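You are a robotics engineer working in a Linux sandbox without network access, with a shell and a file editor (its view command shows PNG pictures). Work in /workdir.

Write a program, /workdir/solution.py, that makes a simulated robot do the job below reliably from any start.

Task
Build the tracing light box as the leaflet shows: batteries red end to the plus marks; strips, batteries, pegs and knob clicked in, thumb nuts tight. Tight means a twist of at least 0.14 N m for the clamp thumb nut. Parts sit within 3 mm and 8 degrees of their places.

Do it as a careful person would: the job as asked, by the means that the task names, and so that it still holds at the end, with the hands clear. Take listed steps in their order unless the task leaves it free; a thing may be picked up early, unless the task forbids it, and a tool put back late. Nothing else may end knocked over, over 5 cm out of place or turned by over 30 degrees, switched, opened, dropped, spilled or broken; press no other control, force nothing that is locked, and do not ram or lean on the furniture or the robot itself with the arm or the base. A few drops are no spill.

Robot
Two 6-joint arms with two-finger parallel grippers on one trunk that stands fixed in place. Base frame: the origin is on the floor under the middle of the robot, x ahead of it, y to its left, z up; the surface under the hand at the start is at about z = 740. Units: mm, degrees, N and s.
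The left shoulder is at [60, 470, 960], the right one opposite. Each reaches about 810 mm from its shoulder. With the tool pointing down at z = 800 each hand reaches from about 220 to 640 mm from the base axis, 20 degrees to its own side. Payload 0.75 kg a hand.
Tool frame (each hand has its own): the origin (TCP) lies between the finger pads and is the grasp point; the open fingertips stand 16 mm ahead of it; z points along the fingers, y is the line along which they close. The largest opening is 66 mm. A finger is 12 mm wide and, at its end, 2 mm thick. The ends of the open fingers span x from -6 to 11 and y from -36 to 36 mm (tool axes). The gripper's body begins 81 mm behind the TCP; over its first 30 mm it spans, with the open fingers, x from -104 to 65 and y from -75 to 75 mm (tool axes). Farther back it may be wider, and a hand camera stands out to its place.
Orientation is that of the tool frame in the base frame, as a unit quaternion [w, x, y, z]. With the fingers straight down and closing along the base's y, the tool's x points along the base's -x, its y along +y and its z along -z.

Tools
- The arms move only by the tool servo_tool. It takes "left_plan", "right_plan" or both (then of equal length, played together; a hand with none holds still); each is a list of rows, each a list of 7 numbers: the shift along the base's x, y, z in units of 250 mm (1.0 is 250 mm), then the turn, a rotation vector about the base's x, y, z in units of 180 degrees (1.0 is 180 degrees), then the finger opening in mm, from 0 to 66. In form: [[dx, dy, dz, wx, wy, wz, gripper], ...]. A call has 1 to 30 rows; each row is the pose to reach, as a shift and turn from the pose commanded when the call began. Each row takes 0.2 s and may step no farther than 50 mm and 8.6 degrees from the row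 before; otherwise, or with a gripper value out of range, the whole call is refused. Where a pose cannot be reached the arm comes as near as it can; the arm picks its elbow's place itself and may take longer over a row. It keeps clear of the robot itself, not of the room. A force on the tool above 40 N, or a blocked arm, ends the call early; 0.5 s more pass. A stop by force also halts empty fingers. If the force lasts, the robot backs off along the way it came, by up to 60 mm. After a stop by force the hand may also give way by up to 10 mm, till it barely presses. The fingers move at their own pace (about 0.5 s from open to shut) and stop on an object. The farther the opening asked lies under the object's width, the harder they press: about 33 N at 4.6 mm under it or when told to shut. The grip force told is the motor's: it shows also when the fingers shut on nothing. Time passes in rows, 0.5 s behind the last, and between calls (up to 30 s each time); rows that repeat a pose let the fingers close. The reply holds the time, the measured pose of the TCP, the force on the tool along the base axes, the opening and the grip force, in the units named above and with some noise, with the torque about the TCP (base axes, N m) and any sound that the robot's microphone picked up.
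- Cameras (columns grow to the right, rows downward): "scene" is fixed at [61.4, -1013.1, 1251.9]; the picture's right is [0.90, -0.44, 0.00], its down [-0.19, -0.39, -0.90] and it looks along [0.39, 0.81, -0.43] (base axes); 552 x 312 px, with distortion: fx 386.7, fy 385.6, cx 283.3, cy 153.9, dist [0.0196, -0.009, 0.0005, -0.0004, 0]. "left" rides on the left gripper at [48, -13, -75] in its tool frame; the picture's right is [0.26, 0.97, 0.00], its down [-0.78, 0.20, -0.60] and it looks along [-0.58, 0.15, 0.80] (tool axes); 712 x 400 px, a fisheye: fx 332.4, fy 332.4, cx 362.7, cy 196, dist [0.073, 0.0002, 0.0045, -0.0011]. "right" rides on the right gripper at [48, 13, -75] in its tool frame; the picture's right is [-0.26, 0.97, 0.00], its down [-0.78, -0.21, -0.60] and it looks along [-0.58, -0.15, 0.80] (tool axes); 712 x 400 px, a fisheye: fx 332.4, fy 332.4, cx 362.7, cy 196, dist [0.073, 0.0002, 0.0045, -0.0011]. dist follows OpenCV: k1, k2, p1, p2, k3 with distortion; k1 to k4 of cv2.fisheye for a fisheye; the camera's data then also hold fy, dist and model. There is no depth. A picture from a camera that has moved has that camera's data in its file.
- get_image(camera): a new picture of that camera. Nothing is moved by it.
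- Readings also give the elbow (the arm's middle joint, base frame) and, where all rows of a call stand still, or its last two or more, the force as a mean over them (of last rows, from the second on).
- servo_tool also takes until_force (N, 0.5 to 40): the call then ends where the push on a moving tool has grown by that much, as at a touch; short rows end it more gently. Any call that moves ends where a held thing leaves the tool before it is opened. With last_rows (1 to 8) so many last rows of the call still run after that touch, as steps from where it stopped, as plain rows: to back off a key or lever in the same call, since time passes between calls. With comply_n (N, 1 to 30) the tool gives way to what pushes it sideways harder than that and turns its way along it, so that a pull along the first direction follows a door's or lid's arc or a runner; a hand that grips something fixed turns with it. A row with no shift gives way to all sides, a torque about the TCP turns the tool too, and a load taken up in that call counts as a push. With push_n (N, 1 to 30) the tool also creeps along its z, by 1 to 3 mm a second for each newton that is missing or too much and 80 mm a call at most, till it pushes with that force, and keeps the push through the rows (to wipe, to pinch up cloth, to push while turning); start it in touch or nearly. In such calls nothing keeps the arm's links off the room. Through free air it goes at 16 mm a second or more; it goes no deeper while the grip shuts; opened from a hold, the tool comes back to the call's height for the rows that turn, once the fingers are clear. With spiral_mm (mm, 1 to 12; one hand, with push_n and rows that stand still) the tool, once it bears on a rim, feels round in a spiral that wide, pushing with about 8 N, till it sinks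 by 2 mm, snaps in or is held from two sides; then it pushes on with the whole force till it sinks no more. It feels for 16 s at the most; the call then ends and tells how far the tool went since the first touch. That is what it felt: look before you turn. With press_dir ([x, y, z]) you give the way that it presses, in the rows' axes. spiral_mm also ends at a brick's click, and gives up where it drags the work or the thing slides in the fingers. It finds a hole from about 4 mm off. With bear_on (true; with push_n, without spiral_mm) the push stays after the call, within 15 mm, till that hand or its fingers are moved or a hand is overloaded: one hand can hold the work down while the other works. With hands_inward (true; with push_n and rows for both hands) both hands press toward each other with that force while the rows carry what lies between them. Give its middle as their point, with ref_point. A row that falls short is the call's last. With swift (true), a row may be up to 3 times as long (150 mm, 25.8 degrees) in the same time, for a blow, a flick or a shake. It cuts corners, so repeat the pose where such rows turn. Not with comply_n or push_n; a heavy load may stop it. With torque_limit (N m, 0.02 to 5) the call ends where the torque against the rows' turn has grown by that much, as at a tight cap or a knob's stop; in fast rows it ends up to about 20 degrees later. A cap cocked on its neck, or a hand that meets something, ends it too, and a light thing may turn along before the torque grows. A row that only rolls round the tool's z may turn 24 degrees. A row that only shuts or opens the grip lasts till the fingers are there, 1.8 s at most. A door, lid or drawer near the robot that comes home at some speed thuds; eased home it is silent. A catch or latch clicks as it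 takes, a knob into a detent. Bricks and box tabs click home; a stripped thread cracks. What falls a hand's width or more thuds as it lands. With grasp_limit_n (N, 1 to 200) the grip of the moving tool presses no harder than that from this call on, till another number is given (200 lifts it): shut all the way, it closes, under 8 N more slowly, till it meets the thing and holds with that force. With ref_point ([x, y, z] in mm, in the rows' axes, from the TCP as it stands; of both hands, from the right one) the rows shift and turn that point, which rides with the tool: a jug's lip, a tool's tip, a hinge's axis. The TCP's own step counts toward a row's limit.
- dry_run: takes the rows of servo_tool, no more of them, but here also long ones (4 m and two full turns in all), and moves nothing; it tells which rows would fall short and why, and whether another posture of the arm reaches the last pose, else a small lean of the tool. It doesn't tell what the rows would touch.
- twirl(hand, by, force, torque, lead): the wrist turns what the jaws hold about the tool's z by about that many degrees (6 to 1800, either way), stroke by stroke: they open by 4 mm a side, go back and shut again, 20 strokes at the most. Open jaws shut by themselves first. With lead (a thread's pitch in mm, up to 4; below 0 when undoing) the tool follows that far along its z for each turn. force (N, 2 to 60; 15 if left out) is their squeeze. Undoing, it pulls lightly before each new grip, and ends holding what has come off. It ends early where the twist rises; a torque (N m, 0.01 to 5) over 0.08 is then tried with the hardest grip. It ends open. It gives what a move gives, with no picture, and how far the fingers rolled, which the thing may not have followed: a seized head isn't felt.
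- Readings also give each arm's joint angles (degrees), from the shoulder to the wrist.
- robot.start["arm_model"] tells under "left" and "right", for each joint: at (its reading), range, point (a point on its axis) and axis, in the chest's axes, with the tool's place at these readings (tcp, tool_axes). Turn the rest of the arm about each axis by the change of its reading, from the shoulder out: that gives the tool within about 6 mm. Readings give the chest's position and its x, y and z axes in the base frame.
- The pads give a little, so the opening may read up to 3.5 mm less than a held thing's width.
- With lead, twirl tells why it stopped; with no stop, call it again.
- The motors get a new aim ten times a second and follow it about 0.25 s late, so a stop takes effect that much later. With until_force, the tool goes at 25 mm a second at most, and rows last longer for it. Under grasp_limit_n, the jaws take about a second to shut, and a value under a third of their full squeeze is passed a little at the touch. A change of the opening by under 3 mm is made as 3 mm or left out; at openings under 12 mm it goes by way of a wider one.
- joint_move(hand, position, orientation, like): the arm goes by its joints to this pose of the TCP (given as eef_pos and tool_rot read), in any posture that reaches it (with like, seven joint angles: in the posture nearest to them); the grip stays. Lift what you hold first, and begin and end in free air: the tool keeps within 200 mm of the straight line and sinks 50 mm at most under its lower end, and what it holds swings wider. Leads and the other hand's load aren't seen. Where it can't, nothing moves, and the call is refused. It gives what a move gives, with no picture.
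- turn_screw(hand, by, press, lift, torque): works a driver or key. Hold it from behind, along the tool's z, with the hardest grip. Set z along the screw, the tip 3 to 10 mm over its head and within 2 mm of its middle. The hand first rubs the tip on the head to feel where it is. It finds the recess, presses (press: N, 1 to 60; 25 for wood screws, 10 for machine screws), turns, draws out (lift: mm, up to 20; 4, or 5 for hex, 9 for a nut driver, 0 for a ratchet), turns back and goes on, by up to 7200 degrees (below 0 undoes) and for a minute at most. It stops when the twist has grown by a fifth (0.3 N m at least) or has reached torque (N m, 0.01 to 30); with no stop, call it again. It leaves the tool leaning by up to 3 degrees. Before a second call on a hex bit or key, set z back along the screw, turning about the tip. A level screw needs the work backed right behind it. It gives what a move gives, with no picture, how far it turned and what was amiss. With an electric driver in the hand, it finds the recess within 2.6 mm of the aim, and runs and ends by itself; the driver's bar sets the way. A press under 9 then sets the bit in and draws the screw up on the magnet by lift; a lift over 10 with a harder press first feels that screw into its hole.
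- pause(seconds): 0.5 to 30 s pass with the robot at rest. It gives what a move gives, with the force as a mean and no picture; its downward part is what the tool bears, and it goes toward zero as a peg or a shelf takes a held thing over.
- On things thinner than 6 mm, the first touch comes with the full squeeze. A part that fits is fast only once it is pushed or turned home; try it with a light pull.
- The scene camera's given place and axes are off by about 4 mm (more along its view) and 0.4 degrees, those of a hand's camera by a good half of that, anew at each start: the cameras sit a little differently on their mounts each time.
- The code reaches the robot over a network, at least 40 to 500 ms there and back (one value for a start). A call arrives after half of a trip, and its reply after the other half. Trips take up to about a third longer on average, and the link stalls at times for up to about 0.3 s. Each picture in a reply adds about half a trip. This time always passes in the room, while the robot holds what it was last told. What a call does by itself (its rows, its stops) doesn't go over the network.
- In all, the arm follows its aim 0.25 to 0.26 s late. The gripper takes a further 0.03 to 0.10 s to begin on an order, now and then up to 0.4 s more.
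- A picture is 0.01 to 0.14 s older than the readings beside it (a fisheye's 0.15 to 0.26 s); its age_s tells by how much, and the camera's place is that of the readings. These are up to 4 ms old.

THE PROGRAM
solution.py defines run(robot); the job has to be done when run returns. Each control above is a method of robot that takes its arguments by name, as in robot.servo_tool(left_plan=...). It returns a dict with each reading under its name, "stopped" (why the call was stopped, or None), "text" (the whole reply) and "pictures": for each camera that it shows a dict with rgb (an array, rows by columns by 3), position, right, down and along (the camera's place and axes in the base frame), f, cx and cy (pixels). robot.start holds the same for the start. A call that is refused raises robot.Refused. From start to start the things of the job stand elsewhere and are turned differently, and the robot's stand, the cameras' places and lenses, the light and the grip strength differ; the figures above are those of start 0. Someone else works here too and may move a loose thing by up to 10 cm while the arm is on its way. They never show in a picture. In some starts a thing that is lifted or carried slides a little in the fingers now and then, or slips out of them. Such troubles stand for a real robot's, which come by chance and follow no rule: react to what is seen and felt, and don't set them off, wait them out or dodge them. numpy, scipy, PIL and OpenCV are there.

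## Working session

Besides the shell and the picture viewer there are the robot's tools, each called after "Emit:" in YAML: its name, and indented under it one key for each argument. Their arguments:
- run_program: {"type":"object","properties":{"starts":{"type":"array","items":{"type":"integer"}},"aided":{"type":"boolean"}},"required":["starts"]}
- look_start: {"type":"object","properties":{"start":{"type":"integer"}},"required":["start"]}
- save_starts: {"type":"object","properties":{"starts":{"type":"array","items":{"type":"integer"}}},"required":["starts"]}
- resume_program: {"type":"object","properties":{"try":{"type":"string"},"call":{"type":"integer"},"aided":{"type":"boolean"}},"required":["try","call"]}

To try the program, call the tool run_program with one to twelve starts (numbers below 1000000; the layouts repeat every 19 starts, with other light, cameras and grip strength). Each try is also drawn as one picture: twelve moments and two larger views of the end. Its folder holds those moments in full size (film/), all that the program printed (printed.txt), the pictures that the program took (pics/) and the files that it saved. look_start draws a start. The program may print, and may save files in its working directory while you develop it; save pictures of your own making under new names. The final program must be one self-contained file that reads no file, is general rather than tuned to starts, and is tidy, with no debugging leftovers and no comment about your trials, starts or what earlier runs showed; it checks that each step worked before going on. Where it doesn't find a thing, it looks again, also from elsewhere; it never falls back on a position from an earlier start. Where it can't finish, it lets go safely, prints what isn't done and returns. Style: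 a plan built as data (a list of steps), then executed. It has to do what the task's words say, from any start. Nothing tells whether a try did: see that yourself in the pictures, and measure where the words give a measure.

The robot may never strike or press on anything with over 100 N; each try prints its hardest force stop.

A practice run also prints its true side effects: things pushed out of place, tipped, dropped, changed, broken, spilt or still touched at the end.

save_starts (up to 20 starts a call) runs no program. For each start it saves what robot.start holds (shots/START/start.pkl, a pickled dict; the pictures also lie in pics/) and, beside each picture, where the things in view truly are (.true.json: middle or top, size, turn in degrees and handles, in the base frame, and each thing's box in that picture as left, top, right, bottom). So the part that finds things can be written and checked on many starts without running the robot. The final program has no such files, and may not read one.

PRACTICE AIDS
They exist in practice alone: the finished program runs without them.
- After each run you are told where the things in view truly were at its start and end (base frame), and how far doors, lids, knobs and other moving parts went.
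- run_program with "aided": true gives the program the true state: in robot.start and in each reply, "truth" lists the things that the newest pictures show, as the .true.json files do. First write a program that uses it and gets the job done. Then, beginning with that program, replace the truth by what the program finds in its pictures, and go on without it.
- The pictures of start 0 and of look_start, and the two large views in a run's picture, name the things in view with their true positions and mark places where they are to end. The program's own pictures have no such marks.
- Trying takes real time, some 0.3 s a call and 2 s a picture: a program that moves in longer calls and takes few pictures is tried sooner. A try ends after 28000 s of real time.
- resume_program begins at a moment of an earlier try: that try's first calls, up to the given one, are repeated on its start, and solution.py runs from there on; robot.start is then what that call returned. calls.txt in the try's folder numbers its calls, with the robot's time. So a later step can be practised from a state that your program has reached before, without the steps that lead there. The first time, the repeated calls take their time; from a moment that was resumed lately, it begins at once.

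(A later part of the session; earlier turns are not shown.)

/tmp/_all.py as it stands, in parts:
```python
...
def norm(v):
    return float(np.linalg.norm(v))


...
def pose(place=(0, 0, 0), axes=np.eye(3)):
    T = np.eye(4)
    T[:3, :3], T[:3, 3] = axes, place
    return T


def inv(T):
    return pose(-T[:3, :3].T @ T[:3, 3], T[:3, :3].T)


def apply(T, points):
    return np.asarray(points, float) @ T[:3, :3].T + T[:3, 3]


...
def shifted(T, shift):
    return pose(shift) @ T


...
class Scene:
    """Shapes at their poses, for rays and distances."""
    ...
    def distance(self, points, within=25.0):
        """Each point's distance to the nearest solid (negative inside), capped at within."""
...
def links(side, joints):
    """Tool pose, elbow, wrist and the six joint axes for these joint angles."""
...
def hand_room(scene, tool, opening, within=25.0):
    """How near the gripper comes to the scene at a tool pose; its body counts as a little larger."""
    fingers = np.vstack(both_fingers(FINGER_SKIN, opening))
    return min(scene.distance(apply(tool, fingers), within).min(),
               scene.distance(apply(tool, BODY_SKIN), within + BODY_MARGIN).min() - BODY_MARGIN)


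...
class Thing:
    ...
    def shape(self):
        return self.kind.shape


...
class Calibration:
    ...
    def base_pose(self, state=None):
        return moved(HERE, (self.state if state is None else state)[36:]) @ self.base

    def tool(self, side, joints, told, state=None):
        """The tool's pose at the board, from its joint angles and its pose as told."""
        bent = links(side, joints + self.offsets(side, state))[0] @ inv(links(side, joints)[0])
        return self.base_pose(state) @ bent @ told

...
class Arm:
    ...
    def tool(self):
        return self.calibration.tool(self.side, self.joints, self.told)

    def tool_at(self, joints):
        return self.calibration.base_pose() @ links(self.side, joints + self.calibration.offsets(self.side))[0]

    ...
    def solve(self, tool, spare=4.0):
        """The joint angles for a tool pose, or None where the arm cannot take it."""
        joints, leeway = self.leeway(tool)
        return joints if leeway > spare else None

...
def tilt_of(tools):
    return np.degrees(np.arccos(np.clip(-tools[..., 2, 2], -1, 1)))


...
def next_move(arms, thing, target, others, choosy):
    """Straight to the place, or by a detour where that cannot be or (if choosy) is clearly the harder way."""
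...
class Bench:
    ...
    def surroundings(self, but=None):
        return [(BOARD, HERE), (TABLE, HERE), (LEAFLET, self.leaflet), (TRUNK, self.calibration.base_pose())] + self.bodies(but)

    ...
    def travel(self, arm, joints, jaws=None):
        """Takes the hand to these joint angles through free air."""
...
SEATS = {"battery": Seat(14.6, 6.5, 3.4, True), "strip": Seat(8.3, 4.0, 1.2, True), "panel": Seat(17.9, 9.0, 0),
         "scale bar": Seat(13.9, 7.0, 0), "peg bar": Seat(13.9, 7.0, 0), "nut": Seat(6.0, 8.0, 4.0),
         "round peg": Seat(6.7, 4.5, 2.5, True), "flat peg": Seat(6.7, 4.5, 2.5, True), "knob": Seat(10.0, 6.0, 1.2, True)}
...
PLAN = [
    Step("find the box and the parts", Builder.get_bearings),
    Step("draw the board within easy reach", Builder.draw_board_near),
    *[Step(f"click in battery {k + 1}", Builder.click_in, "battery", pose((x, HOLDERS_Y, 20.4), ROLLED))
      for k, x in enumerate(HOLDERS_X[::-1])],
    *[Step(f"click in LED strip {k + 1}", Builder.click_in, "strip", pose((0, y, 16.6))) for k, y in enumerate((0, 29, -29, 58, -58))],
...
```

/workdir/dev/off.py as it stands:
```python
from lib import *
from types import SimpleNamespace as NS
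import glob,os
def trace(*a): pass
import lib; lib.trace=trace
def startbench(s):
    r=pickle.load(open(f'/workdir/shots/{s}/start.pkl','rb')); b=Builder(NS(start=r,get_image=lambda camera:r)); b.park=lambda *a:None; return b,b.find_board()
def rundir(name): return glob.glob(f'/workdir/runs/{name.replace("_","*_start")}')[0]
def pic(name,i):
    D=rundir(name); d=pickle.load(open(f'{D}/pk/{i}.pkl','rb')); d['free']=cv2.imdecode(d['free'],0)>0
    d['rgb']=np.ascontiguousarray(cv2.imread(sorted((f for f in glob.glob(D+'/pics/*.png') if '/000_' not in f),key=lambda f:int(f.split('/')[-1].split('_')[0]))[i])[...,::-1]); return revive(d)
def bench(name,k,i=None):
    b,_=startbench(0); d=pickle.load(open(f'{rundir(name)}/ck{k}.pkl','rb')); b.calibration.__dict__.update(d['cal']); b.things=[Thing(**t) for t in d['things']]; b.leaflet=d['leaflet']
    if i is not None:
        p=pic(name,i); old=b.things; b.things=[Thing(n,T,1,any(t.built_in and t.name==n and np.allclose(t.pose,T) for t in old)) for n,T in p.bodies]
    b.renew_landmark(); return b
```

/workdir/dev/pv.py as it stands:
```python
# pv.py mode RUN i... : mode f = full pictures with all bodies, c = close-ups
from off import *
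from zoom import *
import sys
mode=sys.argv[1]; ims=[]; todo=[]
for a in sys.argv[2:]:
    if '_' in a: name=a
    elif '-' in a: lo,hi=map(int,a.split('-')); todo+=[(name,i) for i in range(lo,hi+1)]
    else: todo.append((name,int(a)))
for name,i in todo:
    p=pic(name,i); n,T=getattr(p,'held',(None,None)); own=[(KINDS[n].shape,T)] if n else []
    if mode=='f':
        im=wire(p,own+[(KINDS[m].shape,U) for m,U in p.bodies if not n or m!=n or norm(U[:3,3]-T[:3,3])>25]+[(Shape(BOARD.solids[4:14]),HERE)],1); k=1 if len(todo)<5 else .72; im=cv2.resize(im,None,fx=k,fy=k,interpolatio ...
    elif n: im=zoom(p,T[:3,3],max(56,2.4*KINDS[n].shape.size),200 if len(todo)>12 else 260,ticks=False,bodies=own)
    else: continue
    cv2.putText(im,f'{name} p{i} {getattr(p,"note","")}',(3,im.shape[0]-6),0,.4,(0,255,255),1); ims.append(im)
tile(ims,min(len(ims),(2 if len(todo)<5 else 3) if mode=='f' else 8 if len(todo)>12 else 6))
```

View /workdir/v/a.png

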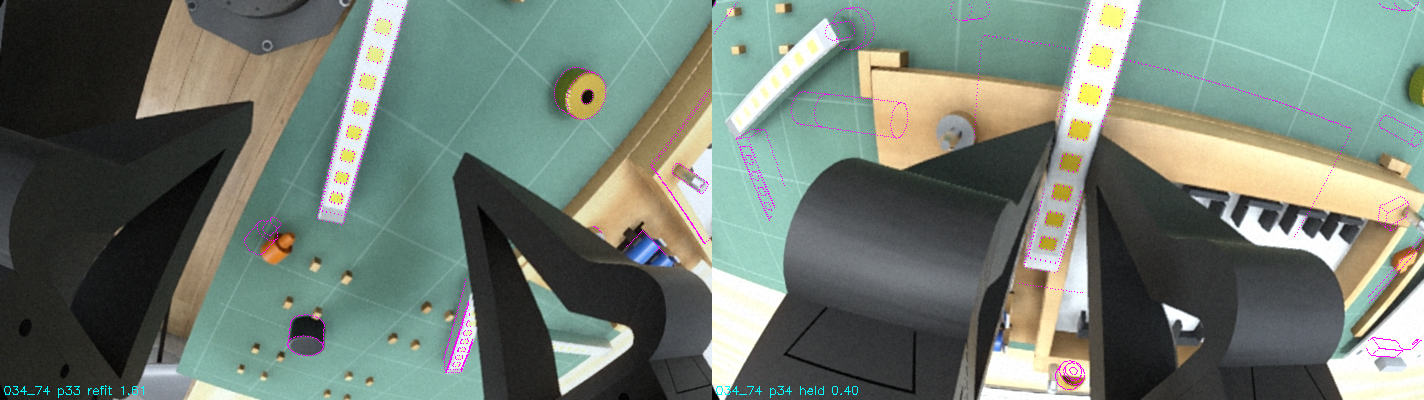

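```bash
cd /workdir && cat src/c_arm.py src/j_plan.py; ls runs/034_start74 | head -30
```

```text
# ----------------------------------------------------------------------------------------------
# The arms and the grippers
# ----------------------------------------------------------------------------------------------

SIDE = dict(left=-1, right=1)
UPPER_ARM, FOREARM, WRIST_TO_TCP = np.array([59.55, 0, 300]), 300.0, 199.8
JOINT_LOW = np.array([-175, -104, 11.3, -175, -105, -175])
JOINT_HIGH = np.array([175, 70, 152, 175, 126, 175])
TRUNK = Shape([block((-100, 170), (-800, 800), (500, 950), "black")], 100)
DOWN = np.diag([-1.0, 1.0, -1.0])
TIP = np.array([3.8, 0, 16])
CAMERA_PLACE, CAMERA_VIEW = np.array([48, 0, -75.4]), np.array([-0.585, 0, 0.811])
FINGER_EDGES = np.array([[(-1.0, 0, 16), (-21, 5.44, -40)], [(-1, 0, 15.75), (8, 0.15, 16.2)],
                         [(8.58, 2.1, 16), (17.94, 21.47, -30)]])


def shoulder(side):
    return np.array([60.0, -470.0 * SIDE[side], 960.0])


def links(side, joints):
    """Tool pose, elbow, wrist and the six joint axes for these joint angles."""
    s = SIDE[side]
    waist = rot(Z, s * joints[0])
    upper = waist @ rot(Y, joints[1])
    fore = upper @ rot(Y, joints[2])
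    rolled = fore @ rot(Z, s * joints[3])
    tool = rolled @ rot(Y, joints[4]) @ rot(Z, s * joints[5])
    elbow = shoulder(side) + upper @ UPPER_ARM
    wrist = elbow + FOREARM * fore[:, 2]
    axes = np.array([s * Z, waist[:, 1], waist[:, 1], s * fore[:, 2], rolled[:, 1], s * tool[:, 2]])
    return pose(wrist + WRIST_TO_TCP * tool[:, 2], tool), elbow, wrist, axes


def jacobian(side, joints):
    """The tool's step (mm, degrees) for one degree of each joint."""
    tool, elbow, wrist, axes = links(side, joints)
    pivots = np.array([shoulder(side), shoulder(side), elbow, wrist, wrist, wrist])
    return np.vstack([np.radians(np.cross(axes, tool[:3, 3] - pivots)).T, axes.T])


def postures(side, tools):
    """For tool poses: the joint angles with the elbow up, and the distance from the shoulder to the wrist."""
    s, upper = SIDE[side], norm(UPPER_ARM)
    w = tools[..., :3, 3] - WRIST_TO_TCP * tools[..., :3, 2] - shoulder(side)
    stretch = np.linalg.norm(w, axis=-1)
    bend = np.arccos(np.clip((stretch ** 2 - upper ** 2 - FOREARM ** 2) / (2 * upper * FOREARM), -1, 1))
    waist, crank = np.arctan2(w[..., 1], w[..., 0]), np.arctan2(UPPER_ARM[0], UPPER_ARM[2])
    lean = np.arctan2(np.hypot(w[..., 0], w[..., 1]), w[..., 2]) - np.arctan2(FOREARM * np.sin(bend), upper + FOREARM * np.cos(bend))
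    cw, sw, cl, sl = (f(a)[..., None] for a in (waist, lean + bend) for f in (np.cos, np.sin))
    ahead, across, up = cw * tools[..., 0, :3] + sw * tools[..., 1, :3], cw * tools[..., 1, :3] - sw * tools[..., 0, :3], tools[..., 2, :3]
    under, along = cl * ahead - sl * up, sl * ahead + cl * up
    return np.degrees(np.stack([s * waist, lean - crank, bend + crank, s * np.arctan2(across[..., 2], under[..., 2]),
                                np.arccos(np.clip(along[..., 2], -1, 1)), s * np.arctan2(along[..., 1], -along[..., 0])], -1)), stretch


def camera_mount(side):
    s = SIDE[side]
    axes = np.array([[-0.256 * s, -0.7756, -0.577], [0.9667, -0.2052 * s, -0.153 * s], [0, -0.597, 0.8022]])
    u, _, v = np.linalg.svd(axes)
    return pose((48, 12.7 * s, -75.4), u @ v)


def finger_rings(depths):
    """The corners of the finger on the tool's +y side, when shut, at these distances behind its tip."""
    d = np.asarray(depths, float)[:, None]
    back, front, inner, outer = -1 - 0.357 * d, 8.6 + 0.205 * d, 0.097 * d, np.minimum(2.1 + 0.42 * d, 25.5)
    return np.stack([np.c_[x, y, 16 - d] for x, y in ((back, inner), (front, inner), (front, outer), (back, outer))], 1)


def knuckle():
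    a = np.radians(np.arange(-90, 91, 15))
    return np.array([(x, y, z) for x, z in zip(19.5 + 11 * np.cos(a), -52 + 11 * np.sin(a)) for y in (6, 12, 19, 25.5)])


def both_fingers(points, opening):
    one = points.reshape(-1, 3) + (0, opening / 2, 0)
    return one, one * (1, -1, 1)


def finger_mask(picture, mount, opening):
    """Where the picture is free of the hand's own fingers."""
    base = np.array([(x, y, z) for x in np.linspace(-25, 22, 9) for y in (6, 17, 29) for z in (-50, -60, -68, -75)])
    mask = np.zeros(picture.rgb.shape[:2], np.uint8)
    for piece in (finger_rings(np.linspace(0, 30, 6)), finger_rings(np.linspace(30, 66, 6)), knuckle(), base):
        for points in both_fingers(piece, opening):
            cv2.fillConvexPoly(mask, cv2.convexHull(np.round(picture.pixel(apply(inv(mount), points))).astype(np.int32)), 1)
    return cv2.dilate(mask, np.ones((7, 7), np.uint8)) == 0


def skin(xs, ys, zs, step=9.0):
    axes = [np.linspace(a, b, int(abs(b - a) / step) + 2) for a, b in (xs, ys, zs)]
    return np.array([p for p in itertools.product(*axes) if any(v in ends for v, ends in zip(p, (xs, ys, zs)))])


def _finger_skin():
    rings = finger_rings([0, 2, 4, 6.5, 9, 12, 16, 21, 27, 34, 42, 51, 60, 70])
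    sides = [rings + (np.roll(rings, -1, 1) - rings) * u for u in (0, 0.25, 0.5, 0.75)]
    return np.vstack([np.reshape(sides, (-1, 3)), knuckle()[::3]])


FINGER_SKIN = _finger_skin()
BODY_SKIN = np.vstack([skin((-32, 24), (-75, 75), (-81, -115)), skin((-28, 28), (-26, 26), (-115, -215), 16),
                       skin((-104, -50), (-24, 24), (-105, -155), 12), skin((42, 65), (-24, 24), (-73, -97))])
BODY_CORNERS = BODY_SKIN[ConvexHull(BODY_SKIN).vertices]
BODY_MARGIN = 4.0


def hand_room(scene, tool, opening, within=25.0):
    """How near the gripper comes to the scene at a tool pose; its body counts as a little larger."""
    fingers = np.vstack(both_fingers(FINGER_SKIN, opening))
    return min(scene.distance(apply(tool, fingers), within).min(),
               scene.distance(apply(tool, BODY_SKIN), within + BODY_MARGIN).min() - BODY_MARGIN)
# ----------------------------------------------------------------------------------------------
# Choosing how to hold a part
# ----------------------------------------------------------------------------------------------

DEPTHS = {7.0: 0.0, 5.5: 0.0, 4.0: 0.15, 2.5: 0.6, 1.0: 1.2, -0.5: 1.9, -2.0: 2.8}   # fingertips beyond the middle: cost
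PLAYS = {6.5: 0.0, 3.5: 0.5}                                                            # room for each finger: cost
SHALLOW = (4, 6)                                                                        # which depths allow a steep tilt
TWISTS = [[(0, -15, 15, -30, 30), (-45, 45)], [(0, -12, 12), (-25, 25, -40, 40)]]       # for short and for long parts
HOVER, LEAST_ROOM = 32.0, 0.9


@cache
def grips(name):
    """All the ways of holding a kind of part: the tool's poses in its frame, the widths and the costs."""
    kind, found = KINDS[name], []
    for line, width, middle, cost in kind.pinches:
        for sign, turn in itertools.product((1,) if kind.round and line is X else BOTH,
                                            (0,) if kind.round and line is Z else np.arange(0, 360, 5)):
            z = rot(line, turn) @ np.roll(line, 1)
            axes = frame(z, np.cross(sign * line, z))
            found += [(pose(middle - axes @ (TIP - depth * Z), axes), width, cost + extra) for depth, extra in DEPTHS.items()]
    tools, widths, costs = (np.array(column) for column in zip(*found))
    cameras = tools @ pose(CAMERA_PLACE, frame(CAMERA_VIEW, Y))
    seen = (kind.shape.skin[::3] - cameras[:, None, :3, 3]) @ cameras[:, :3, :3]
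    unseen = (np.abs(seen[..., 0]) > 1.6 * seen[..., 2]) | (np.abs(seen[..., 1]) > 0.68 * seen[..., 2])
    return tools, widths, costs + 3 * unseen.mean(1)


def shun(arm, name, grip):
    """Makes a grip that has failed, and those much like it, dearer."""
    tools = grips(name)[0]
    like = (np.einsum("gij,ij->g", tools[:, :3, :3], grip[:3, :3]) > 2.97) & (np.linalg.norm(tools[:, :3, 3] - grip[:3, 3], axis=1) < 8)
    arm.shunned[name] = arm.shunned.get(name, 0) + 0.7 * like


def twins(kind, T):
    return T @ np.array([pose(axes=axes) for axes in kind.twins])


def tilt_of(tools):
    return np.degrees(np.arccos(np.clip(-tools[..., 2, 2], -1, 1)))


def floor_room(tools, widths):
    """Roughly how far the hand stays above the bare mat and table."""
    tips = tools[..., :3, :3] @ TIP + tools[..., :3, 3]
    lowest_tip = tips[..., 2] - 4.8 * np.abs(tools[..., 2, 0]) - (widths / 2 + 2) * np.abs(tools[..., 2, 1])
    lowest_body = (tools[..., 2, :3] @ BODY_CORNERS.T).min(-1) + tools[..., 2, 3] - BODY_MARGIN
    return np.minimum(lowest_tip - level(tips), lowest_body - TABLE_LEVEL)


def ease(arm, tools, widths, spare=5):
    """How awkward these tool poses are for an arm; infinite where it cannot take them or the table is in the way."""
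    cost = np.full(tools.shape[:-2], np.inf)
    near = tools[..., 2, 2] < -0.5
    tools = tools[near]
    joints, leeway = arm.leeway(tools)
    awkward = ((tilt_of(tools) / 38) ** 2 + (joints[:, 5] / 150) ** 2 + (joints[:, 3] / 100) ** 2
               + 2.5 * ramp(leeway, 22, 5) ** 2 + 0.6 * ramp(joints[:, 4], 35, 10)
               + 1.5 * ramp(-tools[:, 2, :3] @ CAMERA_VIEW, 0.55, 0.1) ** 2)
    cost[near] = np.where((leeway > spare) & (floor_room(tools, np.broadcast_to(widths, near.shape)[near]) > 0.4), awkward, np.inf)
    return cost


def cramped(room):
    return 0.16 * np.maximum(3.4 - room, 0) ** 2


def way_out(tool):
    """The steepest way up in which the open fingers slide off what lies between them."""
    return unit(Z - tool[2, 1] * tool[:3, 1])


def upper_finger(tool):
    """The way to the higher of the two fingers; it shrinks to nothing where they are level."""
    return tool[:3, 1] * np.clip(tool[2, 1] / 0.3, -1, 1)


def best_tool(arms, tools, opening, others, onward, extra=0.0, spare=5):
    """Of some tool poses, the easiest that has room and from which the arm can go on by a shift: arm and pose."""
    arms, scene, best = list(arms), Scene(others), (np.inf, None, None)
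    costs = np.array([np.maximum(ease(arm, tools, opening, spare), ease(arm, shifted(tools, onward), opening, 2)) + extra for arm in arms])
    for a, k in zip(*np.unravel_index(np.argsort(costs, axis=None)[:600], costs.shape)):
        if costs[a, k] >= best[0]:
            break
        room = hand_room(scene, tools[k], opening, 4)
        if room > LEAST_ROOM and costs[a, k] + cramped(room) < best[0]:
            best = costs[a, k] + cramped(room), arms[a], tools[k]
    if best[1] is None:
        raise Trouble("there is no room for the fingers")
    return best[1:]


class Site:
    """The choices of an arm for one part at some poses: costs by pose and grip, made truer on demand."""

    def __init__(self, arm, name, poses, others, chosen=slice(None), leaning=False, twists=(0,)):
        self.lying, self.twist = np.repeat(poses, len(twists), axis=0), np.tile(np.abs(twists), len(poses))
        poses = np.array([moved(T, np.r_[0, 0, 0, 0, 0, twist]) for T in poses for twist in twists]) if any(twists) else poses
        self.arm, self.shape, self.poses, self.others = arm, KINDS[name].shape, poses, others
        self.grips, self.widths, self.own_cost = (column[chosen] for column in grips(name))
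        self.own_cost = self.own_cost + arm.shunned.get(name, np.zeros(len(grips(name)[0])))[chosen]
        self.leaning = np.broadcast_to(leaning, len(poses))
        self.cost = np.full((len(poses), len(self.grips)), np.inf)
        downward = np.array(np.nonzero(poses[:, 2, :3] @ self.grips[:, :3, 2].T < -0.5))
        for m, g in np.array_split(downward, downward.size // 20000 + 1, axis=1):
            self.cost[m, g] = ease(arm, poses[m] @ self.grips[g], self.widths[g]) + self.twist[m] / 6
        self.jaws, self.scenes, self.around = np.zeros(self.cost.shape), {}, Scene(others)

    def also(self, motion):
        """Strikes out the choices at which the arm could not go on with this motion of the part."""
        m, g = np.nonzero(np.isfinite(self.cost))
        stuck = self.arm.leeway(motion @ self.poses[m] @ self.grips[g])[1] < 4
        self.cost[m[stuck], g[stuck]] = np.inf
        return self

    def sift(self):
        """Strikes out at once the choices at which the ends of the fingers would meet something."""
        m, g = np.nonzero(np.isfinite(self.cost))
        if len(m):
            half = (self.widths[g] / 2 + min(PLAYS) + 0.15 * self.twist[m])[:, None, None] * Y
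            ends, tools = finger_rings([0, 9, 27]).reshape(-1, 3) + half, self.poses[m] @ self.grips[g]
            points = np.concatenate([ends, ends * (1, -1, 1)], 1) @ tools[:, :3, :3].transpose(0, 2, 1) + tools[:, None, :3, 3]
            blocked = self.around.distance(points.reshape(-1, 3), 1).reshape(len(m), -1).min(1) < LEAST_ROOM
            self.cost[m[blocked], g[blocked]] = np.inf
        return self

    def check(self, m, g):
        """Looks for room for the hand at one choice; tells whether that had been done before."""
        if self.jaws[m, g]:
            return True
        if m not in self.scenes:
            self.scenes[m] = Scene(self.others + ([] if self.leaning[m] else [(self.shape, self.lying[m])]))
        scene, tool, best = self.scenes[m], self.poses[m] @ self.grips[g], (np.inf, OPEN)
        if hand_room(self.around, tool, self.widths[g], 4) < LEAST_ROOM:
            self.cost[m, g] = np.inf
            return False
        for play, extra in [(min(PLAYS), 0.0)] if self.leaning[m] else PLAYS.items():
            jaws = self.widths[g] + 2 * play + 0.3 * self.twist[m]
            opened = shifted(tool, play * upper_finger(tool)) if self.leaning[m] else tool
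            room = hand_room(scene, opened, jaws, 4)
            if room > LEAST_ROOM and hand_room(scene, shifted(opened, 12 * way_out(tool)), jaws, 4) > LEAST_ROOM:
                best = min(best, (extra + cramped(room), jaws))
            if best[0] < 0.5:
                break
        self.cost[m, g] += best[0]
        self.jaws[m, g] = best[1]
        return False

    def varied(self, count):
        """The best grips that have room here, no two of them much alike, with their costs."""
        found, left = [], np.zeros(len(self.widths))
        for _ in range(900):
            total = self.own_cost + self.cost.min(0) + left
            g = total.argmin()
            if np.isinf(total[g]) or len(found) == count:
                break
            if self.check(self.cost[:, g].argmin(), g):
                found.append((g, total[g]))
                same = np.einsum("gij,ij->g", self.grips[:, :3, :3], self.grips[g, :3, :3]) > 2.985
                left[same & (np.linalg.norm(self.grips[:, :3, 3] - self.grips[g, :3, 3], axis=1) < 12)] = np.inf
        return np.array([g for g, _ in found], int), np.array([cost for _, cost in found])


@dataclass
class Move:
    """One arm takes a part with one grip and brings it to a pose."""
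    cost: float
    arm: Arm
    grip: np.ndarray     # the tool in the part's frame
    width: float
    start: np.ndarray
    end: np.ndarray
    jaws: tuple          # the openings at the start and at the end
    choice: int          # which of the poses offered the end is
    leaning: bool        # whether the part is still to fall from there
    twist: float         # by how much the closing jaws must turn the part
    lying: np.ndarray = None     # how the part will lie, if it is only laid down
    onward: float = 0.0          # and the cost of going on from there


def cheapest(start, end):
    """The best move from one site to another, or None."""
    for _ in range(6000):
        total = start.own_cost + start.cost.min(0) + end.cost.min(0)
        g = total.argmin()
        if np.isinf(total[g]):
            break
        m, n = start.cost[:, g].argmin(), end.cost[:, g].argmin()
        if start.check(m, g) and end.check(n, g):
            return Move(total[g], start.arm, start.grips[g], start.widths[g], start.poses[m], end.poses[n],
                        (start.jaws[m, g], end.jaws[n, g]), n, end.leaning[n], start.twist[m])
    return None


def goal(arm, name, target, others):
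    """The site of a part's place."""
    site = Site(arm, name, twins(KINDS[name], target), others).also(pose(25 * Z))
    if name == "nut":
        site.also(target @ pose(axes=rot(Z, -45)) @ inv(target))
    site.cost *= 1.4
    return site.sift()


def direct_move(goals, name, lying, others):
    """The best way of taking a part straight to one of the sites of its place, or None."""
    moves = [cheapest(Site(end.arm, name, twins(KINDS[name], lying), others).sift(), end) for end in goals]
    return min(filter(None, moves), key=lambda move: move.cost, default=None)


@cache
def leans(name, rest):
    """The turns from a way of lying out of which a part falls back into it, each with a cost."""
    kind, found = KINDS[name], [(np.eye(3), 0.0)]
    axes = kind.rests[rest][0]
    for line in (X, -X, Y, -Y):
        heights = np.array([set_down(kind, X, rot(line, a) @ axes)[2, 3] for a in range(60)])
        tipping = int(np.argmax(np.diff(heights[::2], append=-1) < 0)) * 2
        if heights.max() - heights[0] > 1 and heights[tipping] - heights[0] < 6:
            angles = {min(tipping - margin, most) for margin, most in ((4, 40), (8, 35), (12, 30), (22, 18))}
            found += [(rot(line, a), 0.3 + a / 60 + 6 / (tipping - a)) for a in angles if a > 8]
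    return found


def free_spots(others):
    """Places on the mat with room about them, spread all over it."""
    places = np.array([(x, y, 3.0) for x in np.arange(MAT_X[0] + 25, MAT_X[1] - 20, 8) for y in np.arange(MAT_Y[0] + 25, MAT_Y[1] - 20, 8)])
    room = Scene(others).distance(places, 45)
    found = []
    while room.max() > 16:
        found.append(places[room.argmax()])
        room[np.linalg.norm(places - found[-1], axis=1) < 45] = 0
    return found


def resting_places(arms, thing, goals, others):
    """Ways of laying a part on the mat: which rest, the pose, its cost, and the cost of going on, at worst and at best."""
    kind, standing = thing.kind, [(FITTINGS, HERE)] + [body for body in others if body[0] not in (BOARD, TABLE)]
    scene, found = Scene(standing), []
    for spot, (rest, (axes, period)) in itertools.product(free_spots(standing), enumerate(kind.rests)):
        for turn in np.arange(0, max(period, 1), 20):
            T = set_down(kind, spot, rot(Z, turn) @ axes)
            outline = apply(T, kind.shape.skin[::3])
            room = scene.distance(outline, 30).min() if kind.shape.size > 20 else scene.distance(T[None, :3, 3], 45)[0] - kind.shape.size
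            if room > 7 and (level(outline + 0.2 * (outline - spot)) == 0).all():
                found.append((rest, T, 1.5 * ramp(room, 20, 7) if goals else 15 * ramp(room, 28, 7)))
    rests, poses, own_cost = (np.array(column) for column in zip(*found))
    for T in thing.laid + [thing.pose]:
        alike = np.einsum("nij,tij->nt", poses[:, :3, :3], twins(kind, T)[:, :3, :3]).max(1) > 2.7
        own_cost += 3 * alike * (np.linalg.norm(poses[:, :3, 3] - T[:3, 3], axis=1) < 30)
    middle = np.mean([apply(arm.calibration.base_pose(), shoulder(arm.side)) for arm in arms], axis=0) + 280 * X
    worst = 25 + 12 * (poses[:, 2, 2] < -0.7) + 6 * (rests > 0) + np.linalg.norm((poses[:, :3, 3] - middle)[:, :2], axis=1) / 40
    best = worst.copy()
    for site, rest in itertools.product(map(copy, goals), set(rests)):
        own, tools = rests == rest, twins(kind, set_down(kind, X, kind.rests[rest][0]))[:, None] @ site.grips
        lying_cost = np.where(floor_room(tools, site.widths + 8) > 0.4, (tilt_of(tools) / 38) ** 2, np.inf)
        site.cost, site.jaws = site.cost + lying_cost.min(0), site.jaws.copy()
        for g, cost in zip(*site.varied(8)):
            for twin in twins(kind, HERE)[np.isfinite(lying_cost[:, g])]:
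                there = ease(site.arm, poses[own] @ (twin @ site.grips[g]), site.widths[g] + 8, 9)
                best[own] = np.minimum(best[own], there + cost - lying_cost[:, g].min())
    return rests, poses, own_cost, worst, best


def laying_sites(arm, thing, others, twists, rests, lying, costs):
    """An arm's sites for taking a part and for laying it down, and which resting place each choice leads to."""
    kind, start = thing.kind, twins(thing.kind, thing.pose)
    chosen = Site(arm, thing.name, start, others, twists=twists).sift().varied(22)[0]
    if not len(chosen):
        return None
    chosen = np.union1d(chosen, (chosen - chosen % len(DEPTHS))[:, None] + SHALLOW)
    far = np.linalg.norm(lying[:, :3, 3] - apply(arm.calibration.base_pose(), shoulder(arm.side)), axis=1)
    order, offers = (costs + np.maximum(far - 560, 0) / 25).argsort(), []
    for k in np.concatenate([order[rests[order] == rest][:50] for rest in set(rests)]):
        axes = kind.rests[rests[k]][0]
        for lean, cost in leans(thing.name, rests[k]):
            T = set_down(kind, lying[k, :3, 3], lying[k, :3, :3] @ axes.T @ lean @ axes)
            offers += [(k, twin, cost) for twin in twins(kind, T)[::3 if kind.round else 1]]
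    which, poses, leaning = (np.array(column) for column in zip(*offers))
    end = Site(arm, thing.name, poses, others, chosen, leaning > 0)
    end.cost += (leaning + costs[which])[:, None]
    return Site(arm, thing.name, start, others, chosen, twists=twists).sift(), end, which


def detour(arms, thing, goals, others):
    """The best move that lays a part down where it can be taken better (without goals: out of the way), or None."""
    rests, lying, own_cost, worst, onward = resting_places(arms, thing, goals, others)
    for twists in TWISTS[thing.shape.size > 30]:
        sites = list(filter(None, (laying_sites(arm, thing, others, twists, rests, lying, own_cost + onward) for arm in arms)))
        for checks in range(25, -1, -1):
            moves = [(move, which[move.choice]) for start, end, which in sites if (move := cheapest(start, end))]
            if not moves:
                break
            move, k = min(moves, key=lambda entry: entry[0].cost)
            direct = direct_move(goals, thing.name, lying[k], others) if onward[k] < worst[k] else None
            dearer = (direct.cost if direct else worst[k]) - onward[k]
            if dearer < 1 or not checks:
                return replace(move, lying=lying[k], onward=own_cost[k] + onward[k] + dearer, cost=move.cost + dearer)
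            onward[k] += dearer
            for _, end, which in sites:
                end.cost[which == k] += dearer
    return None


def next_move(arms, thing, target, others, choosy):
    """Straight to the place, or by a detour where that cannot be or (if choosy) is clearly the harder way."""
    goals = [goal(arm, thing.name, target, others) for arm in arms]
    direct = direct_move(goals, thing.name, thing.pose, others)
    if direct and (direct.cost < 5.5 or not choosy):
        return direct
    around = detour(arms, thing, goals, others)
    if direct and around and direct.cost < 1.5 + around.onward + 0.3 * (around.cost - around.onward):
        return direct
    return around or direct
calls.txt
ck0.pkl
ck1.pkl
ck2.pkl
ck3.pkl
ck4.pkl
ck5.pkl
ck6.pkl
film
film.png
log.txt
pics
pk
printed.txt
solution.py
```

```bash
cd /workdir && cat src/e_things.py src/b_shape.py
```

```text
# ----------------------------------------------------------------------------------------------
# The kit. All places are in the board's frame: on the mat, under the middle of the four studs
# ----------------------------------------------------------------------------------------------

TABLE_LEVEL = -9.0
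MAT_X, MAT_Y = (-225, 105), (-410, 330)
STUDS = [(70, -78), (70, 78), (-70, -78), (-70, 78)]
HOLDERS_X, HOLDERS_Y, SHAFT_X = (-26, 4, 34, 64), -135, -59
POCKETS_Y = (-58, -29, 0, 29, 58)
RACK_X, RACK_HOLES = -185, (-56, 0, 56)
RACK = 2    # which of the board's solids it is
RAIL_TOP, WALL_TOP, STUD_TOP = 7.5, 29.6, 47.5
BOTH = (-1, 1)


def board_solids():
    parts = [block(MAT_X, MAT_Y, (-2, 0), "mat"), block(MAT_X, MAT_Y, (TABLE_LEVEL, -2), "wood"),
             block(span(RACK_X, 20), (-75, 75), (0, 8.8), "wood"),
             block((-80, 80), (-175, 90), (0, 10), "wood"), block((-60, 60), (-82, 82), (9, 10.3), "white"),
             rod(SHAFT_X, HOLDERS_Y, (10, 16), 8, "alloy"), rod(SHAFT_X, HOLDERS_Y, (16, 26), 3, "steel")]
    parts += [rod(RACK_X, y, (8.3, 8.85), 3.4, "hole") for y in RACK_HOLES]
    parts += [rod(x, y, (WALL_TOP, STUD_TOP), 2.8, "steel") for x, y in STUDS]
    for s in BOTH:
        parts += [block((s * 60, s * 80), (-90, 90), (10, WALL_TOP), "wood"),
                  block((-60, 60), (s * 82, s * 90), (10, WALL_TOP), "wood"),
                  block(span(10.3, 100), span(225 + s * 50, 9.8), (0, RAIL_TOP), "wood")]
        parts += [block(span(x, 25.3), span(225 + s * 60, 9.5), (0, RAIL_TOP), "wood") for x in (-180, -120)]
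        for y in POCKETS_Y:
            parts += [block((s * 49, s * 53), span(y, 18.6), (10, 18.6), "black")]
            parts += [block((s * 38, s * 49), (y + t * 7, y + t * 9.3), (10, 17.8), "black") for t in BOTH]
        for y, t in ((-175.7, -1), (90.7, 1)):
            parts += [block((s * 80.7, s * 86.6), (y - t * 14, y + t * 5.9), (0, 7.7), "wood"),
                      block((s * 66.7, s * 80.7), (y, y + t * 5.9), (0, 7.7), "wood")]
        parts += [block(span(x + s * 9.5, 4.4), span(y + t * 18, 4.4), (0, 4.7), "wood")
                  for x in (-170, -95) for y in (-245, -340.3) for t in BOTH]
    for x in HOLDERS_X:
        parts += [block(span(x, 8), span(HOLDERS_Y, 54), (10, 13.4), "black"),
                  block(span(x, 8), span(-169.4, 2), (10, 10.2), "red"),
                  block(span(x, 2), span(-169.4, 8), (10, 10.2), "red")]
        for s in BOTH:
            parts += [block(span(x, 12), (HOLDERS_Y + s * 26, HOLDERS_Y + s * 29), (10, 28), "steel")]
            parts += [block((x + t * 7.6, x + t * 10.3), span(HOLDERS_Y + s * 18, 5.6), (10, 20.9), "black") for t in BOTH]
    return parts


def grid_lines():
    marks = [(x, y, 0, 0, 1, 0) for x in np.arange(-210.2, 100, 50) for y in np.arange(-405, 315, 2.0)]
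    marks += [(x, y, 0, 1, 0, 0) for y in np.arange(-390.2, 315, 50) for x in np.arange(-220, 100, 2.0)]
    return np.split(np.array(marks), 2, axis=1)


BOARD, GRID, HERE = Shape(board_solids()), grid_lines(), np.eye(4)
FITTINGS = Shape(BOARD.solids[2:], 50)
RAILS = np.array([middle + half * (u, v, 1) for middle, half in zip(BOARD.middle, BOARD.half) if middle[2] + half[2] == RAIL_TOP
                  for u in np.linspace(-1, 1, 21) for v in BOTH])
TABLE = Shape([block((-250, 600), (-900, 900), (TABLE_LEVEL - 30, TABLE_LEVEL), "table")], 50)


def level(points):
    """The height of the bare mat or table at these places."""
    x, y = np.moveaxis(np.asarray(points)[..., :2], -1, 0)
    return np.where((x > MAT_X[0]) & (x < MAT_X[1]) & (y > MAT_Y[0]) & (y < MAT_Y[1]), 0.0, TABLE_LEVEL)


@dataclass
class Kind:
    """A sort of part. Its frame has z up when it is built in; a battery's z points to its red end."""
    shape: Shape
    paints: tuple         # those it is told by
    rests: list           # how it can lie: axes, and the turn about the vertical after which it looks the same
    pinches: list         # how it can be held: the line of the jaws, the width, the middle, and a cost
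    twins: list           # the turns in its own frame that leave it as good as it was
    round: bool = False
    raised: float = 0.0   # by the rails that it is laid out on
    pitch: float = 0.0    # of a row of like marks along its x
    sockets: tuple = ()   # places where it may stand upright in the rack


def drilled(x, y, zs, radius):
    return rod(x, y, (zs[0] - 0.02, zs[1] + 0.02), radius, "hole")


def bar(paint, ticks, holes):
    return Shape([block((-10, 10), (-90, 90), (-4, 4), paint)] + [drilled(0, y, (-4, 4), r) for y, r in holes]
                 + [block((-8, 8), span(y, 2), (3.9, 4.03), "white") for y in ticks])


def along(line, width, direction, offsets, cost_per_mm=0.0, cost=0.0):
    return [(line, width, direction * offset, cost + cost_per_mm * abs(offset)) for offset in offsets]


UP, SIDEWAYS, UPSIDE_DOWN, ROLLED = np.eye(3), rot(Y, 90), rot(X, 180), rot(X, 90)
HALF_TURNS, SPINS = [UP, rot(Z, 180)], [rot(Z, a) for a in np.arange(0, 360, 10)]
PEG_SOCKETS = tuple((RACK_X, y, 14.7) for y in RACK_HOLES)
BAR_RESTS = [(UP, 180), (SIDEWAYS, 360)]
BAR_PINCHES = along(X, 20, Y, (0, -30, 30, -48, 48, -64, 64), 0.012) + along(Z, 8, Y, (0, -48, 48), 0.012)
KINDS = {
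    "panel": Kind(Shape([block((-80, 80), (-90, 90), (-2, 2), "white")]
                        + [block((-24.8, 24.8), (s * 80, s * 90), (2, 14), "grey") for s in BOTH]
                        + [drilled(x, y, (-2, 2), 3.5) for x, y in STUDS]),
                  ("white", "grey"), [(UP, 180)], [(Y, 10, np.array([0, s * 85, 7]), 0) for s in BOTH], HALF_TURNS, raised=RAIL_TOP),
    "scale bar": Kind(bar("white", [], [(-78, 3.55), (78, 3.55)]), ("white",), BAR_RESTS, BAR_PINCHES, HALF_TURNS, raised=RAIL_TOP),
    "peg bar": Kind(bar("black", (-58, -20, 20, 58), [(-78, 3.55), (78, 3.55), (-40, 3.3), (0, 3.3), (40, 3.3)]),
                    ("black",), BAR_RESTS, BAR_PINCHES, HALF_TURNS, raised=RAIL_TOP),
    "battery": Kind(Shape([rod(0, 0, (-24.8, 11.2), 6.9, "blue"), rod(0, 0, (11.2, 24), 6.95, "red")]),
                    ("blue", "red"), [(SIDEWAYS, 360)], along(X, 14, Z, (0, -10, 10, -18, 18), 0.15), SPINS, True),
    "strip": Kind(Shape([block((-47.8, 47.8), (-5.85, 5.85), (-6.3, 6.2), "alloy"), block((-43, 43), (-5.2, 5.2), (6, 6.3), "white")]
                        + [block(span(x, 5), (-2.5, 2.5), (6, 6.5), "led") for x in np.arange(-35, 36, 10)]),
                  ("white", "led"), [(UP, 180), (ROLLED, 360), (UPSIDE_DOWN, 180)],
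                  along(Y, 12, X, (0, -20, 20), 0.1) + along(Z, 13, X, (0, -25, 25), 0.02), HALF_TURNS, pitch=10),
    "nut": Kind(Shape([rod(0, 0, (-3.5, 6.4), 10.3, "brass"), rod(0, 0, (-6.4, -3.5), 7, "brass"), drilled(0, 0, (-6.4, 6.4), 3.1)]),
                ("brass",), [(UP, 0), (SIDEWAYS, 360), (UPSIDE_DOWN, 0)], along(X, 20.6, Z, (1.5,)) + along(Z, 13, Z, (0,)), SPINS, True),
    "round peg": Kind(Shape([rod(0, 0, (-5.9, 5.9), 5.9, "orange"), rod(0, 0, (-12.5, -5.9), 2.8, "orange")]),
                      ("orange",), [(SIDEWAYS, 360), (UPSIDE_DOWN, 0)], along(X, 12, Z, (0,)), SPINS, True, sockets=PEG_SOCKETS),
    "flat peg": Kind(Shape([block((-3.5, 3.5), (-8.8, 8.8), (-5.9, 5.9), "orange"), block((-2.6, 2.6), (-2.9, 2.9), (-12.7, -5.9), "orange")]),
                     ("orange",), [(SIDEWAYS, 360), (ROLLED, 360), (UPSIDE_DOWN, 180), (rot(X, 49), 360)],
                     along(Y, 18, Z, (0,)) + along(X, 7, Z, (0,)), HALF_TURNS, sockets=PEG_SOCKETS),
    "knob": Kind(Shape([rod(0, 0, (-8, 8), 10.8, "black"), drilled(0, 0, (-8, 3), 3.4)]),
                 ("black",), [(UP, 0), (UPSIDE_DOWN, 0), (SIDEWAYS, 360)],
                 along(X, 22, Z, (0,)) + along(Z, 16, Z, (0,), cost=0.5), SPINS, True),
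}


@dataclass(eq=False)
class Thing:
    name: str
    pose: np.ndarray
    worth: float      # how sure the pictures are of it
    built_in: bool = False
    clicked: bool = False       # or, for a nut, caught on its thread
    setbacks: int = 0           # how often it could not be taken
    balks: int = 0              # how often it would not go home from its guides
    ambiguous: bool = False     # whether the pictures would also allow it to lie another way up
    laid: list = field(default_factory=list)    # how it has been laid down so far

    @property
    def kind(self):
        return KINDS[self.name]

    @property
    def shape(self):
        return self.kind.shape
# ----------------------------------------------------------------------------------------------
# Shapes made of blocks and rods
# ----------------------------------------------------------------------------------------------

COLOURS = dict(mat=(95, 145, 120), wood=(225, 175, 115), table=(240, 215, 165), white=(240, 240, 238),
               black=(48, 48, 52), steel=(165, 160, 155), brass=(185, 155, 50), blue=(60, 100, 200),
               red=(185, 35, 35), orange=(230, 120, 50), grey=(130, 130, 136), led=(240, 220, 70),
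               hole=(14, 14, 14), alloy=(205, 207, 210))
PAINT = {name: i for i, name in enumerate(COLOURS)}
PALETTE = np.array(list(COLOURS.values()), float)


def block(xs, ys, zs, paint, axes=np.eye(3)):
    ends = np.array([xs, ys, zs], float)
    return False, ends.mean(1), np.abs(ends[:, 1] - ends[:, 0]) / 2, axes, PAINT[paint]


def rod(x, y, zs, radius, paint):
    return True, np.array([x, y, np.mean(zs)]), np.array([radius, radius, abs(zs[1] - zs[0]) / 2]), np.eye(3), PAINT[paint]


def span(middle, width):
    return middle - width / 2, middle + width / 2


class Shape:
    """Solids in a frame of their own, with points on their edges and on their skin."""

    def __init__(self, solids, step=1.5):
        self.solids = solids
        self.round, self.middle, self.half, self.axes, self.paint = (np.array(a) for a in zip(*solids))
        marks = []
        for k, (is_round, _, half, _, _) in enumerate(solids):
            if is_round:
                a = np.linspace(0, 2 * np.pi, max(12, int(2 * np.pi * half[0] / min(step, 1.0))), endpoint=False)
                for end in (-1, 1):
                    marks += [(k, np.cos(t), np.sin(t), end, -np.sin(t), np.cos(t), 0) for t in a]
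                continue
            for i in np.flatnonzero(half > 0.7):
                count = int(np.clip(2 * half[i] / step, 1, 260))
                for s, t in itertools.product((-1, 1), repeat=2):
                    marks += [(k, *np.roll([u, s, t], i), *np.eye(3)[i])
                              for u in (np.arange(count) + 0.5) / count * 2 - 1]
        self.marks = np.array(marks)
        rims = self.marks[self.round[self.marks[:, 0].astype(int)]]
        marks = np.vstack([self.marks] + [rims * (1, 1, 1, f, 1, 1, 1) for f in (0.2, 0.6)])
        skin = self.points(marks[:, 0].astype(int), marks[:, 1:4])
        self.low, self.high = skin.min(0), skin.max(0)
        self.size = float(np.linalg.norm(skin, axis=1).max())
        self.skin = skin[np.unique(np.round(skin / max(2.5, self.size / 20)), axis=0, return_index=True)[1]]

    def edges(self, eye):
        """Solid, scaled place and direction of points on the edges and outlines seen from eye."""
        marks = [self.marks]
        for k in np.flatnonzero(self.round & (self.half[:, 2] > 1.2)):
            e = (eye - self.middle[k]) @ self.axes[k]
            if np.hypot(e[0], e[1]) > 1.2 * self.half[k, 0]:
                spread = np.arccos(self.half[k, 0] / np.hypot(e[0], e[1]))
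                count = int(2 * self.half[k, 2])
                for a in np.arctan2(e[1], e[0]) + np.array([-spread, spread]):
                    marks.append([(k, np.cos(a), np.sin(a), u, 0, 0, 1)
                                  for u in (np.arange(count) + 0.5) / count * 2 - 1])
        marks = np.vstack(marks)
        k = marks[:, 0].astype(int)
        return k, marks[:, 1:4], np.einsum("nij,nj->ni", self.axes[k], marks[:, 4:])

    def points(self, k, scaled):
        return self.middle[k] + np.einsum("nij,nj->ni", self.axes[k], scaled * self.half[k])


def joined(bodies):
    """One shape of several at their poses."""
    return Shape([(is_round, apply(T, middle), half, T[:3, :3] @ axes, paint)
                  for shape, T in bodies for is_round, middle, half, axes, paint in shape.solids])


class Scene:
    """Shapes at their poses, for rays and distances."""

    def __init__(self, bodies):
        self.first = np.cumsum([0] + [len(shape.round) for shape, _ in bodies])
        self.body = np.repeat(np.arange(len(bodies)), np.diff(self.first))
        self.round = np.concatenate([shape.round for shape, _ in bodies])
        self.half = np.concatenate([shape.half for shape, _ in bodies])
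        self.paint = np.concatenate([shape.paint for shape, _ in bodies])
        self.middle = np.concatenate([apply(T, shape.middle) for shape, T in bodies])
        self.axes = np.concatenate([T[:3, :3] @ shape.axes for shape, T in bodies])
        self.radius = np.linalg.norm(self.half, axis=1)
        self.extent = np.einsum("kij,kj->ki", np.abs(self.axes), self.half)

    def cast(self, eye, rays):
        """Depth, solid (-1 for none) and surface normal where the rays first hit."""
        to = self.middle - eye
        ray, k = np.nonzero((to * to).sum(1) - (rays @ to.T) ** 2 < self.radius ** 2)
        o = np.einsum("ki,kij->kj", -to, self.axes)[k]
        d = np.einsum("ni,nij->nj", rays[ray], self.axes[k]) + 1e-12
        t = np.stack([(-self.half[k] - o) / d, (self.half[k] - o) / d])
        near, far = t.min(0), t.max(0)
        is_round = self.round[k]
        a, b = (d[:, :2] ** 2).sum(1), (o[:, :2] * d[:, :2]).sum(1)
        root = b * b - a * ((o[:, :2] ** 2).sum(1) - self.half[k, 0] ** 2)
        near[is_round, 0] = np.where(root > 0, (-b - np.sqrt(np.abs(root))) / a, np.inf)[is_round]
        far[is_round, 0] = ((-b + np.sqrt(np.abs(root))) / a)[is_round]
        near[is_round, 1], far[is_round, 1] = -np.inf, np.inf
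        enter = near.max(1)
        hits = np.flatnonzero((enter < far.min(1)) & (enter > 0))
        hits = hits[np.argsort(-enter[hits])]
        face = near[hits].argmax(1)
        local = -np.sign(d[hits]) * np.eye(3)[face]
        wall = is_round[hits] & (face == 0)
        local[wall] = unit((o + d * np.minimum(enter, 1e6)[:, None])[hits][wall] * (1, 1, 0))
        depth, solid, normal = np.full(len(rays), 1e6), np.full(len(rays), -1), np.tile(Z, (len(rays), 1))
        depth[ray[hits]], solid[ray[hits]] = enter[hits], k[hits]
        normal[ray[hits]] = np.einsum("nij,nj->ni", self.axes[k[hits]], local)
        return depth, solid, normal

    def looks(self, solid, normal):
        """The colours expected of those hits."""
        paint = np.where(solid < 0, PAINT["table"], self.paint[solid])
        return paint, PALETTE[paint] * (0.72 + 0.28 * np.maximum(normal[:, 2:], -0.5))

    def distance(self, points, within=25.0):
        """Each point's distance to the nearest solid (negative inside), capped at within."""
        low, high = self.middle - self.extent - within, self.middle + self.extent + within
        near = np.flatnonzero(((low < points.max(0)) & (high > points.min(0))).all(1))
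        boxed = [(points[:, axis, None] > low[near, axis]) & (points[:, axis, None] < high[near, axis]) for axis in range(3)]
        i, k = np.nonzero(boxed[0] & boxed[1] & boxed[2])
        k = near[k]
        local = np.einsum("ni,nij->nj", points[i] - self.middle[k], self.axes[k])
        out = np.abs(local) - self.half[k]
        is_round = self.round[k]
        out[is_round, 0] = (np.hypot(local[:, 0], local[:, 1]) - self.half[k, 0])[is_round]
        out[is_round, 1] = -1e3
        result = np.full(len(points), within, float)
        np.minimum.at(result, i, np.linalg.norm(np.maximum(out, 0), axis=1) + np.minimum(out.max(1), 0))
        return result
```

```bash
cd /workdir && cat > /tmp/t30.py <<'E'
from off import *
b=bench('034_74',6,33)
p=pic('034_74',33); p2=pic('034_74',34)
print(p.reading[1],p2.reading[1])
th=min([t for t in b.things if t.name=='strip'],key=lambda t:norm(t.pose[:2,3]-(-202,-146)))
place=PLAN[6].place
m=next_move(b.arms.values(),th,place,b.surroundings(th),True)
arm=m.arm; print(arm.side,m.cost)
j0=arm.solve(shifted(m.start@m.grip,25*Z),-3); arm.joints=j0; arm.told=links(arm.side,j0)[0]; arm.anchored=True; arm.opening=11
arm.held=th; arm.hold=inv(m.grip)
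seat=SEATS['strip']
j1=arm.solve(shifted(m.end,(seat.entry+7+th.shape.size/12)*Z)@inv(arm.hold),0)
print(j0,j1)
P=[]
arm.follow=lambda path,jaws=None:P.append(path)
b.travel(arm,j1)
sc=Scene(b.surroundings(th)); load=apply(arm.hold,th.shape.skin)
for k,j in enumerate(P[0]):
    T=arm.tool_at(j); tool,elbow,wrist,_=links(arm.side,j); B=b.calibration.base_pose()
    print(k+1,j,T[:3,3],'tilt %.0f'%tilt_of(T),'room %.1f %.1f'%(hand_room(sc,T,11),sc.distance(apply(T,load)).min()),'base',tool[:3,3],'wrist',wrist,'elbow',elbow)
E
./py /tmp/t30.py; grep -n "blocked" runs/03*/log.txt runs/029*/log.txt | cut -c1-160
```

```text
[71.2 58.1 45.  -2.5 80.7 -1.4] [48.  52.5 55.3  4.4 72.7 42.4]
left 2.9566965705170243
[71.22 58.57 45.51 -2.53 79.93 -1.34] [42.83 52.82 56.01  2.32 73.46 42.11]
1 [71.22 58.19 45.16 -2.52 80.65 -1.36] [-201.57 -150.78   50.82] tilt 6 room 3.5 25.0 base [249.93 -61.46 799.14] wrist [246.19 -77.42 998.27] elbow [ 152.2   198.93 1067.54]
2 [71.22 57.12 44.21 -2.52 82.68 -1.41] [-201.51 -150.94   66.49] tilt 6 room 3.6 25.0 base [250.01 -61.66 814.8 ] wrist [ 246.24  -77.63 1013.93] elbow [ 151.53  200.86 1072.85]
3 [70.53 55.79 43.4  -2.4  84.77 -0.39] [-195.75 -148.16   84.05] tilt 6 room 9.6 25.0 base [255.84 -58.92 832.35] wrist [ 252.59  -74.67 1031.5 ] elbow [ 153.86  204.53 1079.43]
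4 [67.23 55.11 44.7  -1.84 83.95  4.7 ] [-168.2  -135.58   84.01] tilt 5 room 25.0 25.0 base [283.69 -46.34 832.34] wrist [ 282.86  -60.88 1031.6 ] elbow [ 168.44  211.69 1082.73]
5 [63.43 54.34 46.19 -1.2  83.   10.57] [-137.52 -119.24   83.98] tilt 5 room 25.0 25.0 base [314.71 -29.99 832.33] wrist [ 316.49  -42.85 1031.71] elbow [ 184.56  220.95 1086.51]
6 [59.33 53.5  47.79 -0.52 81.99 16.89] [-105.78  -99.5    83.96] tilt 5 room 25.0 25.0 base [346.82 -10.21 832.34] wrist [ 351.12  -20.95 1031.81] elbow [ 201.07  232.1  1090.57]
7 [55.14 52.65 49.44  0.19 80.94 23.37] [-74.88 -77.1   83.96] tilt 5 room 20.8 17.2 base [378.08  12.26 832.37] wrist [ 384.64    3.98 1031.89] elbow [ 216.96  244.68 1094.69]
8 [51.04 51.81 51.04  0.88 79.93 29.7 ] [-46.44 -53.23  83.98] tilt 5 room 25.0 25.0 base [406.87  36.22 832.41] wrist [ 415.3    30.58 1031.95] elbow [ 231.4   258.02 1098.68]
9 [47.24 51.03 52.53  1.52 78.98 35.56] [-21.7  -29.47  84.01] tilt 5 room 25.0 25.0 base [431.92  60.09 832.46] wrist [ 441.75   57.1  1031.99] elbow [ 243.77  271.23 1102.36]
10 [43.94 50.36 53.83  2.07 78.16 40.66] [-1.55 -7.62 84.04] tilt 5 room 25.0 25.0 base [452.33  82.05 832.51] wrist [ 463.11   81.48 1032.01] elbow [ 253.69  283.32 1105.53]
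11 [42.83 51.18 54.94  2.28 76.16 42.27] [ 5.16 -0.19 70.36] tilt 5 room 25.0 24.5 base [459.11  89.53 818.84] wrist [ 470.16   89.81 1018.34] elbow [ 258.8   285.73 1101.66]
12 [42.83 52.38 55.73  2.31 74.18 42.15] [ 5.07 -0.11 54.68] tilt 5 room 25.0 13.3 base [458.99  89.64 803.18] wrist [ 470.07   89.93 1002.67] elbow [ 260.95  283.75 1095.94]
13 [42.83 52.82 56.01  2.32 73.46 42.11] [ 4.96 -0.   49.06] tilt 5 room 22.7 11.1 base [458.87  89.75 797.57] wrist [469.95  90.04 997.06] elbow [ 261.69  283.06 1093.87]
runs/034_start74/log.txt:80:322#151   > stopped in row 16 (left hand): the arm was blocked; the commanded pose is now the measured one
runs/034_start74/log.txt:86:353#160   > stopped in row 10 (left hand): the arm was blocked; the commanded pose is now the measured one
```

```bash
cd /workdir && ls runs/034_start74/film; cat runs/034_start74/printed.txt | head -30; ./py dev/pv.py f 034_74 32 35 36 37
```

```text
00_0s.png
01_43s.png
02_110s.png
03_159s.png
04_232s.png
05_370s.png
06_518s.png
07_794s.png
08_934s.png
09_1100s.png
10_1362s.png
11_1585s.png
FAILED 6 click in LED strip 1 the strip cannot be taken
```

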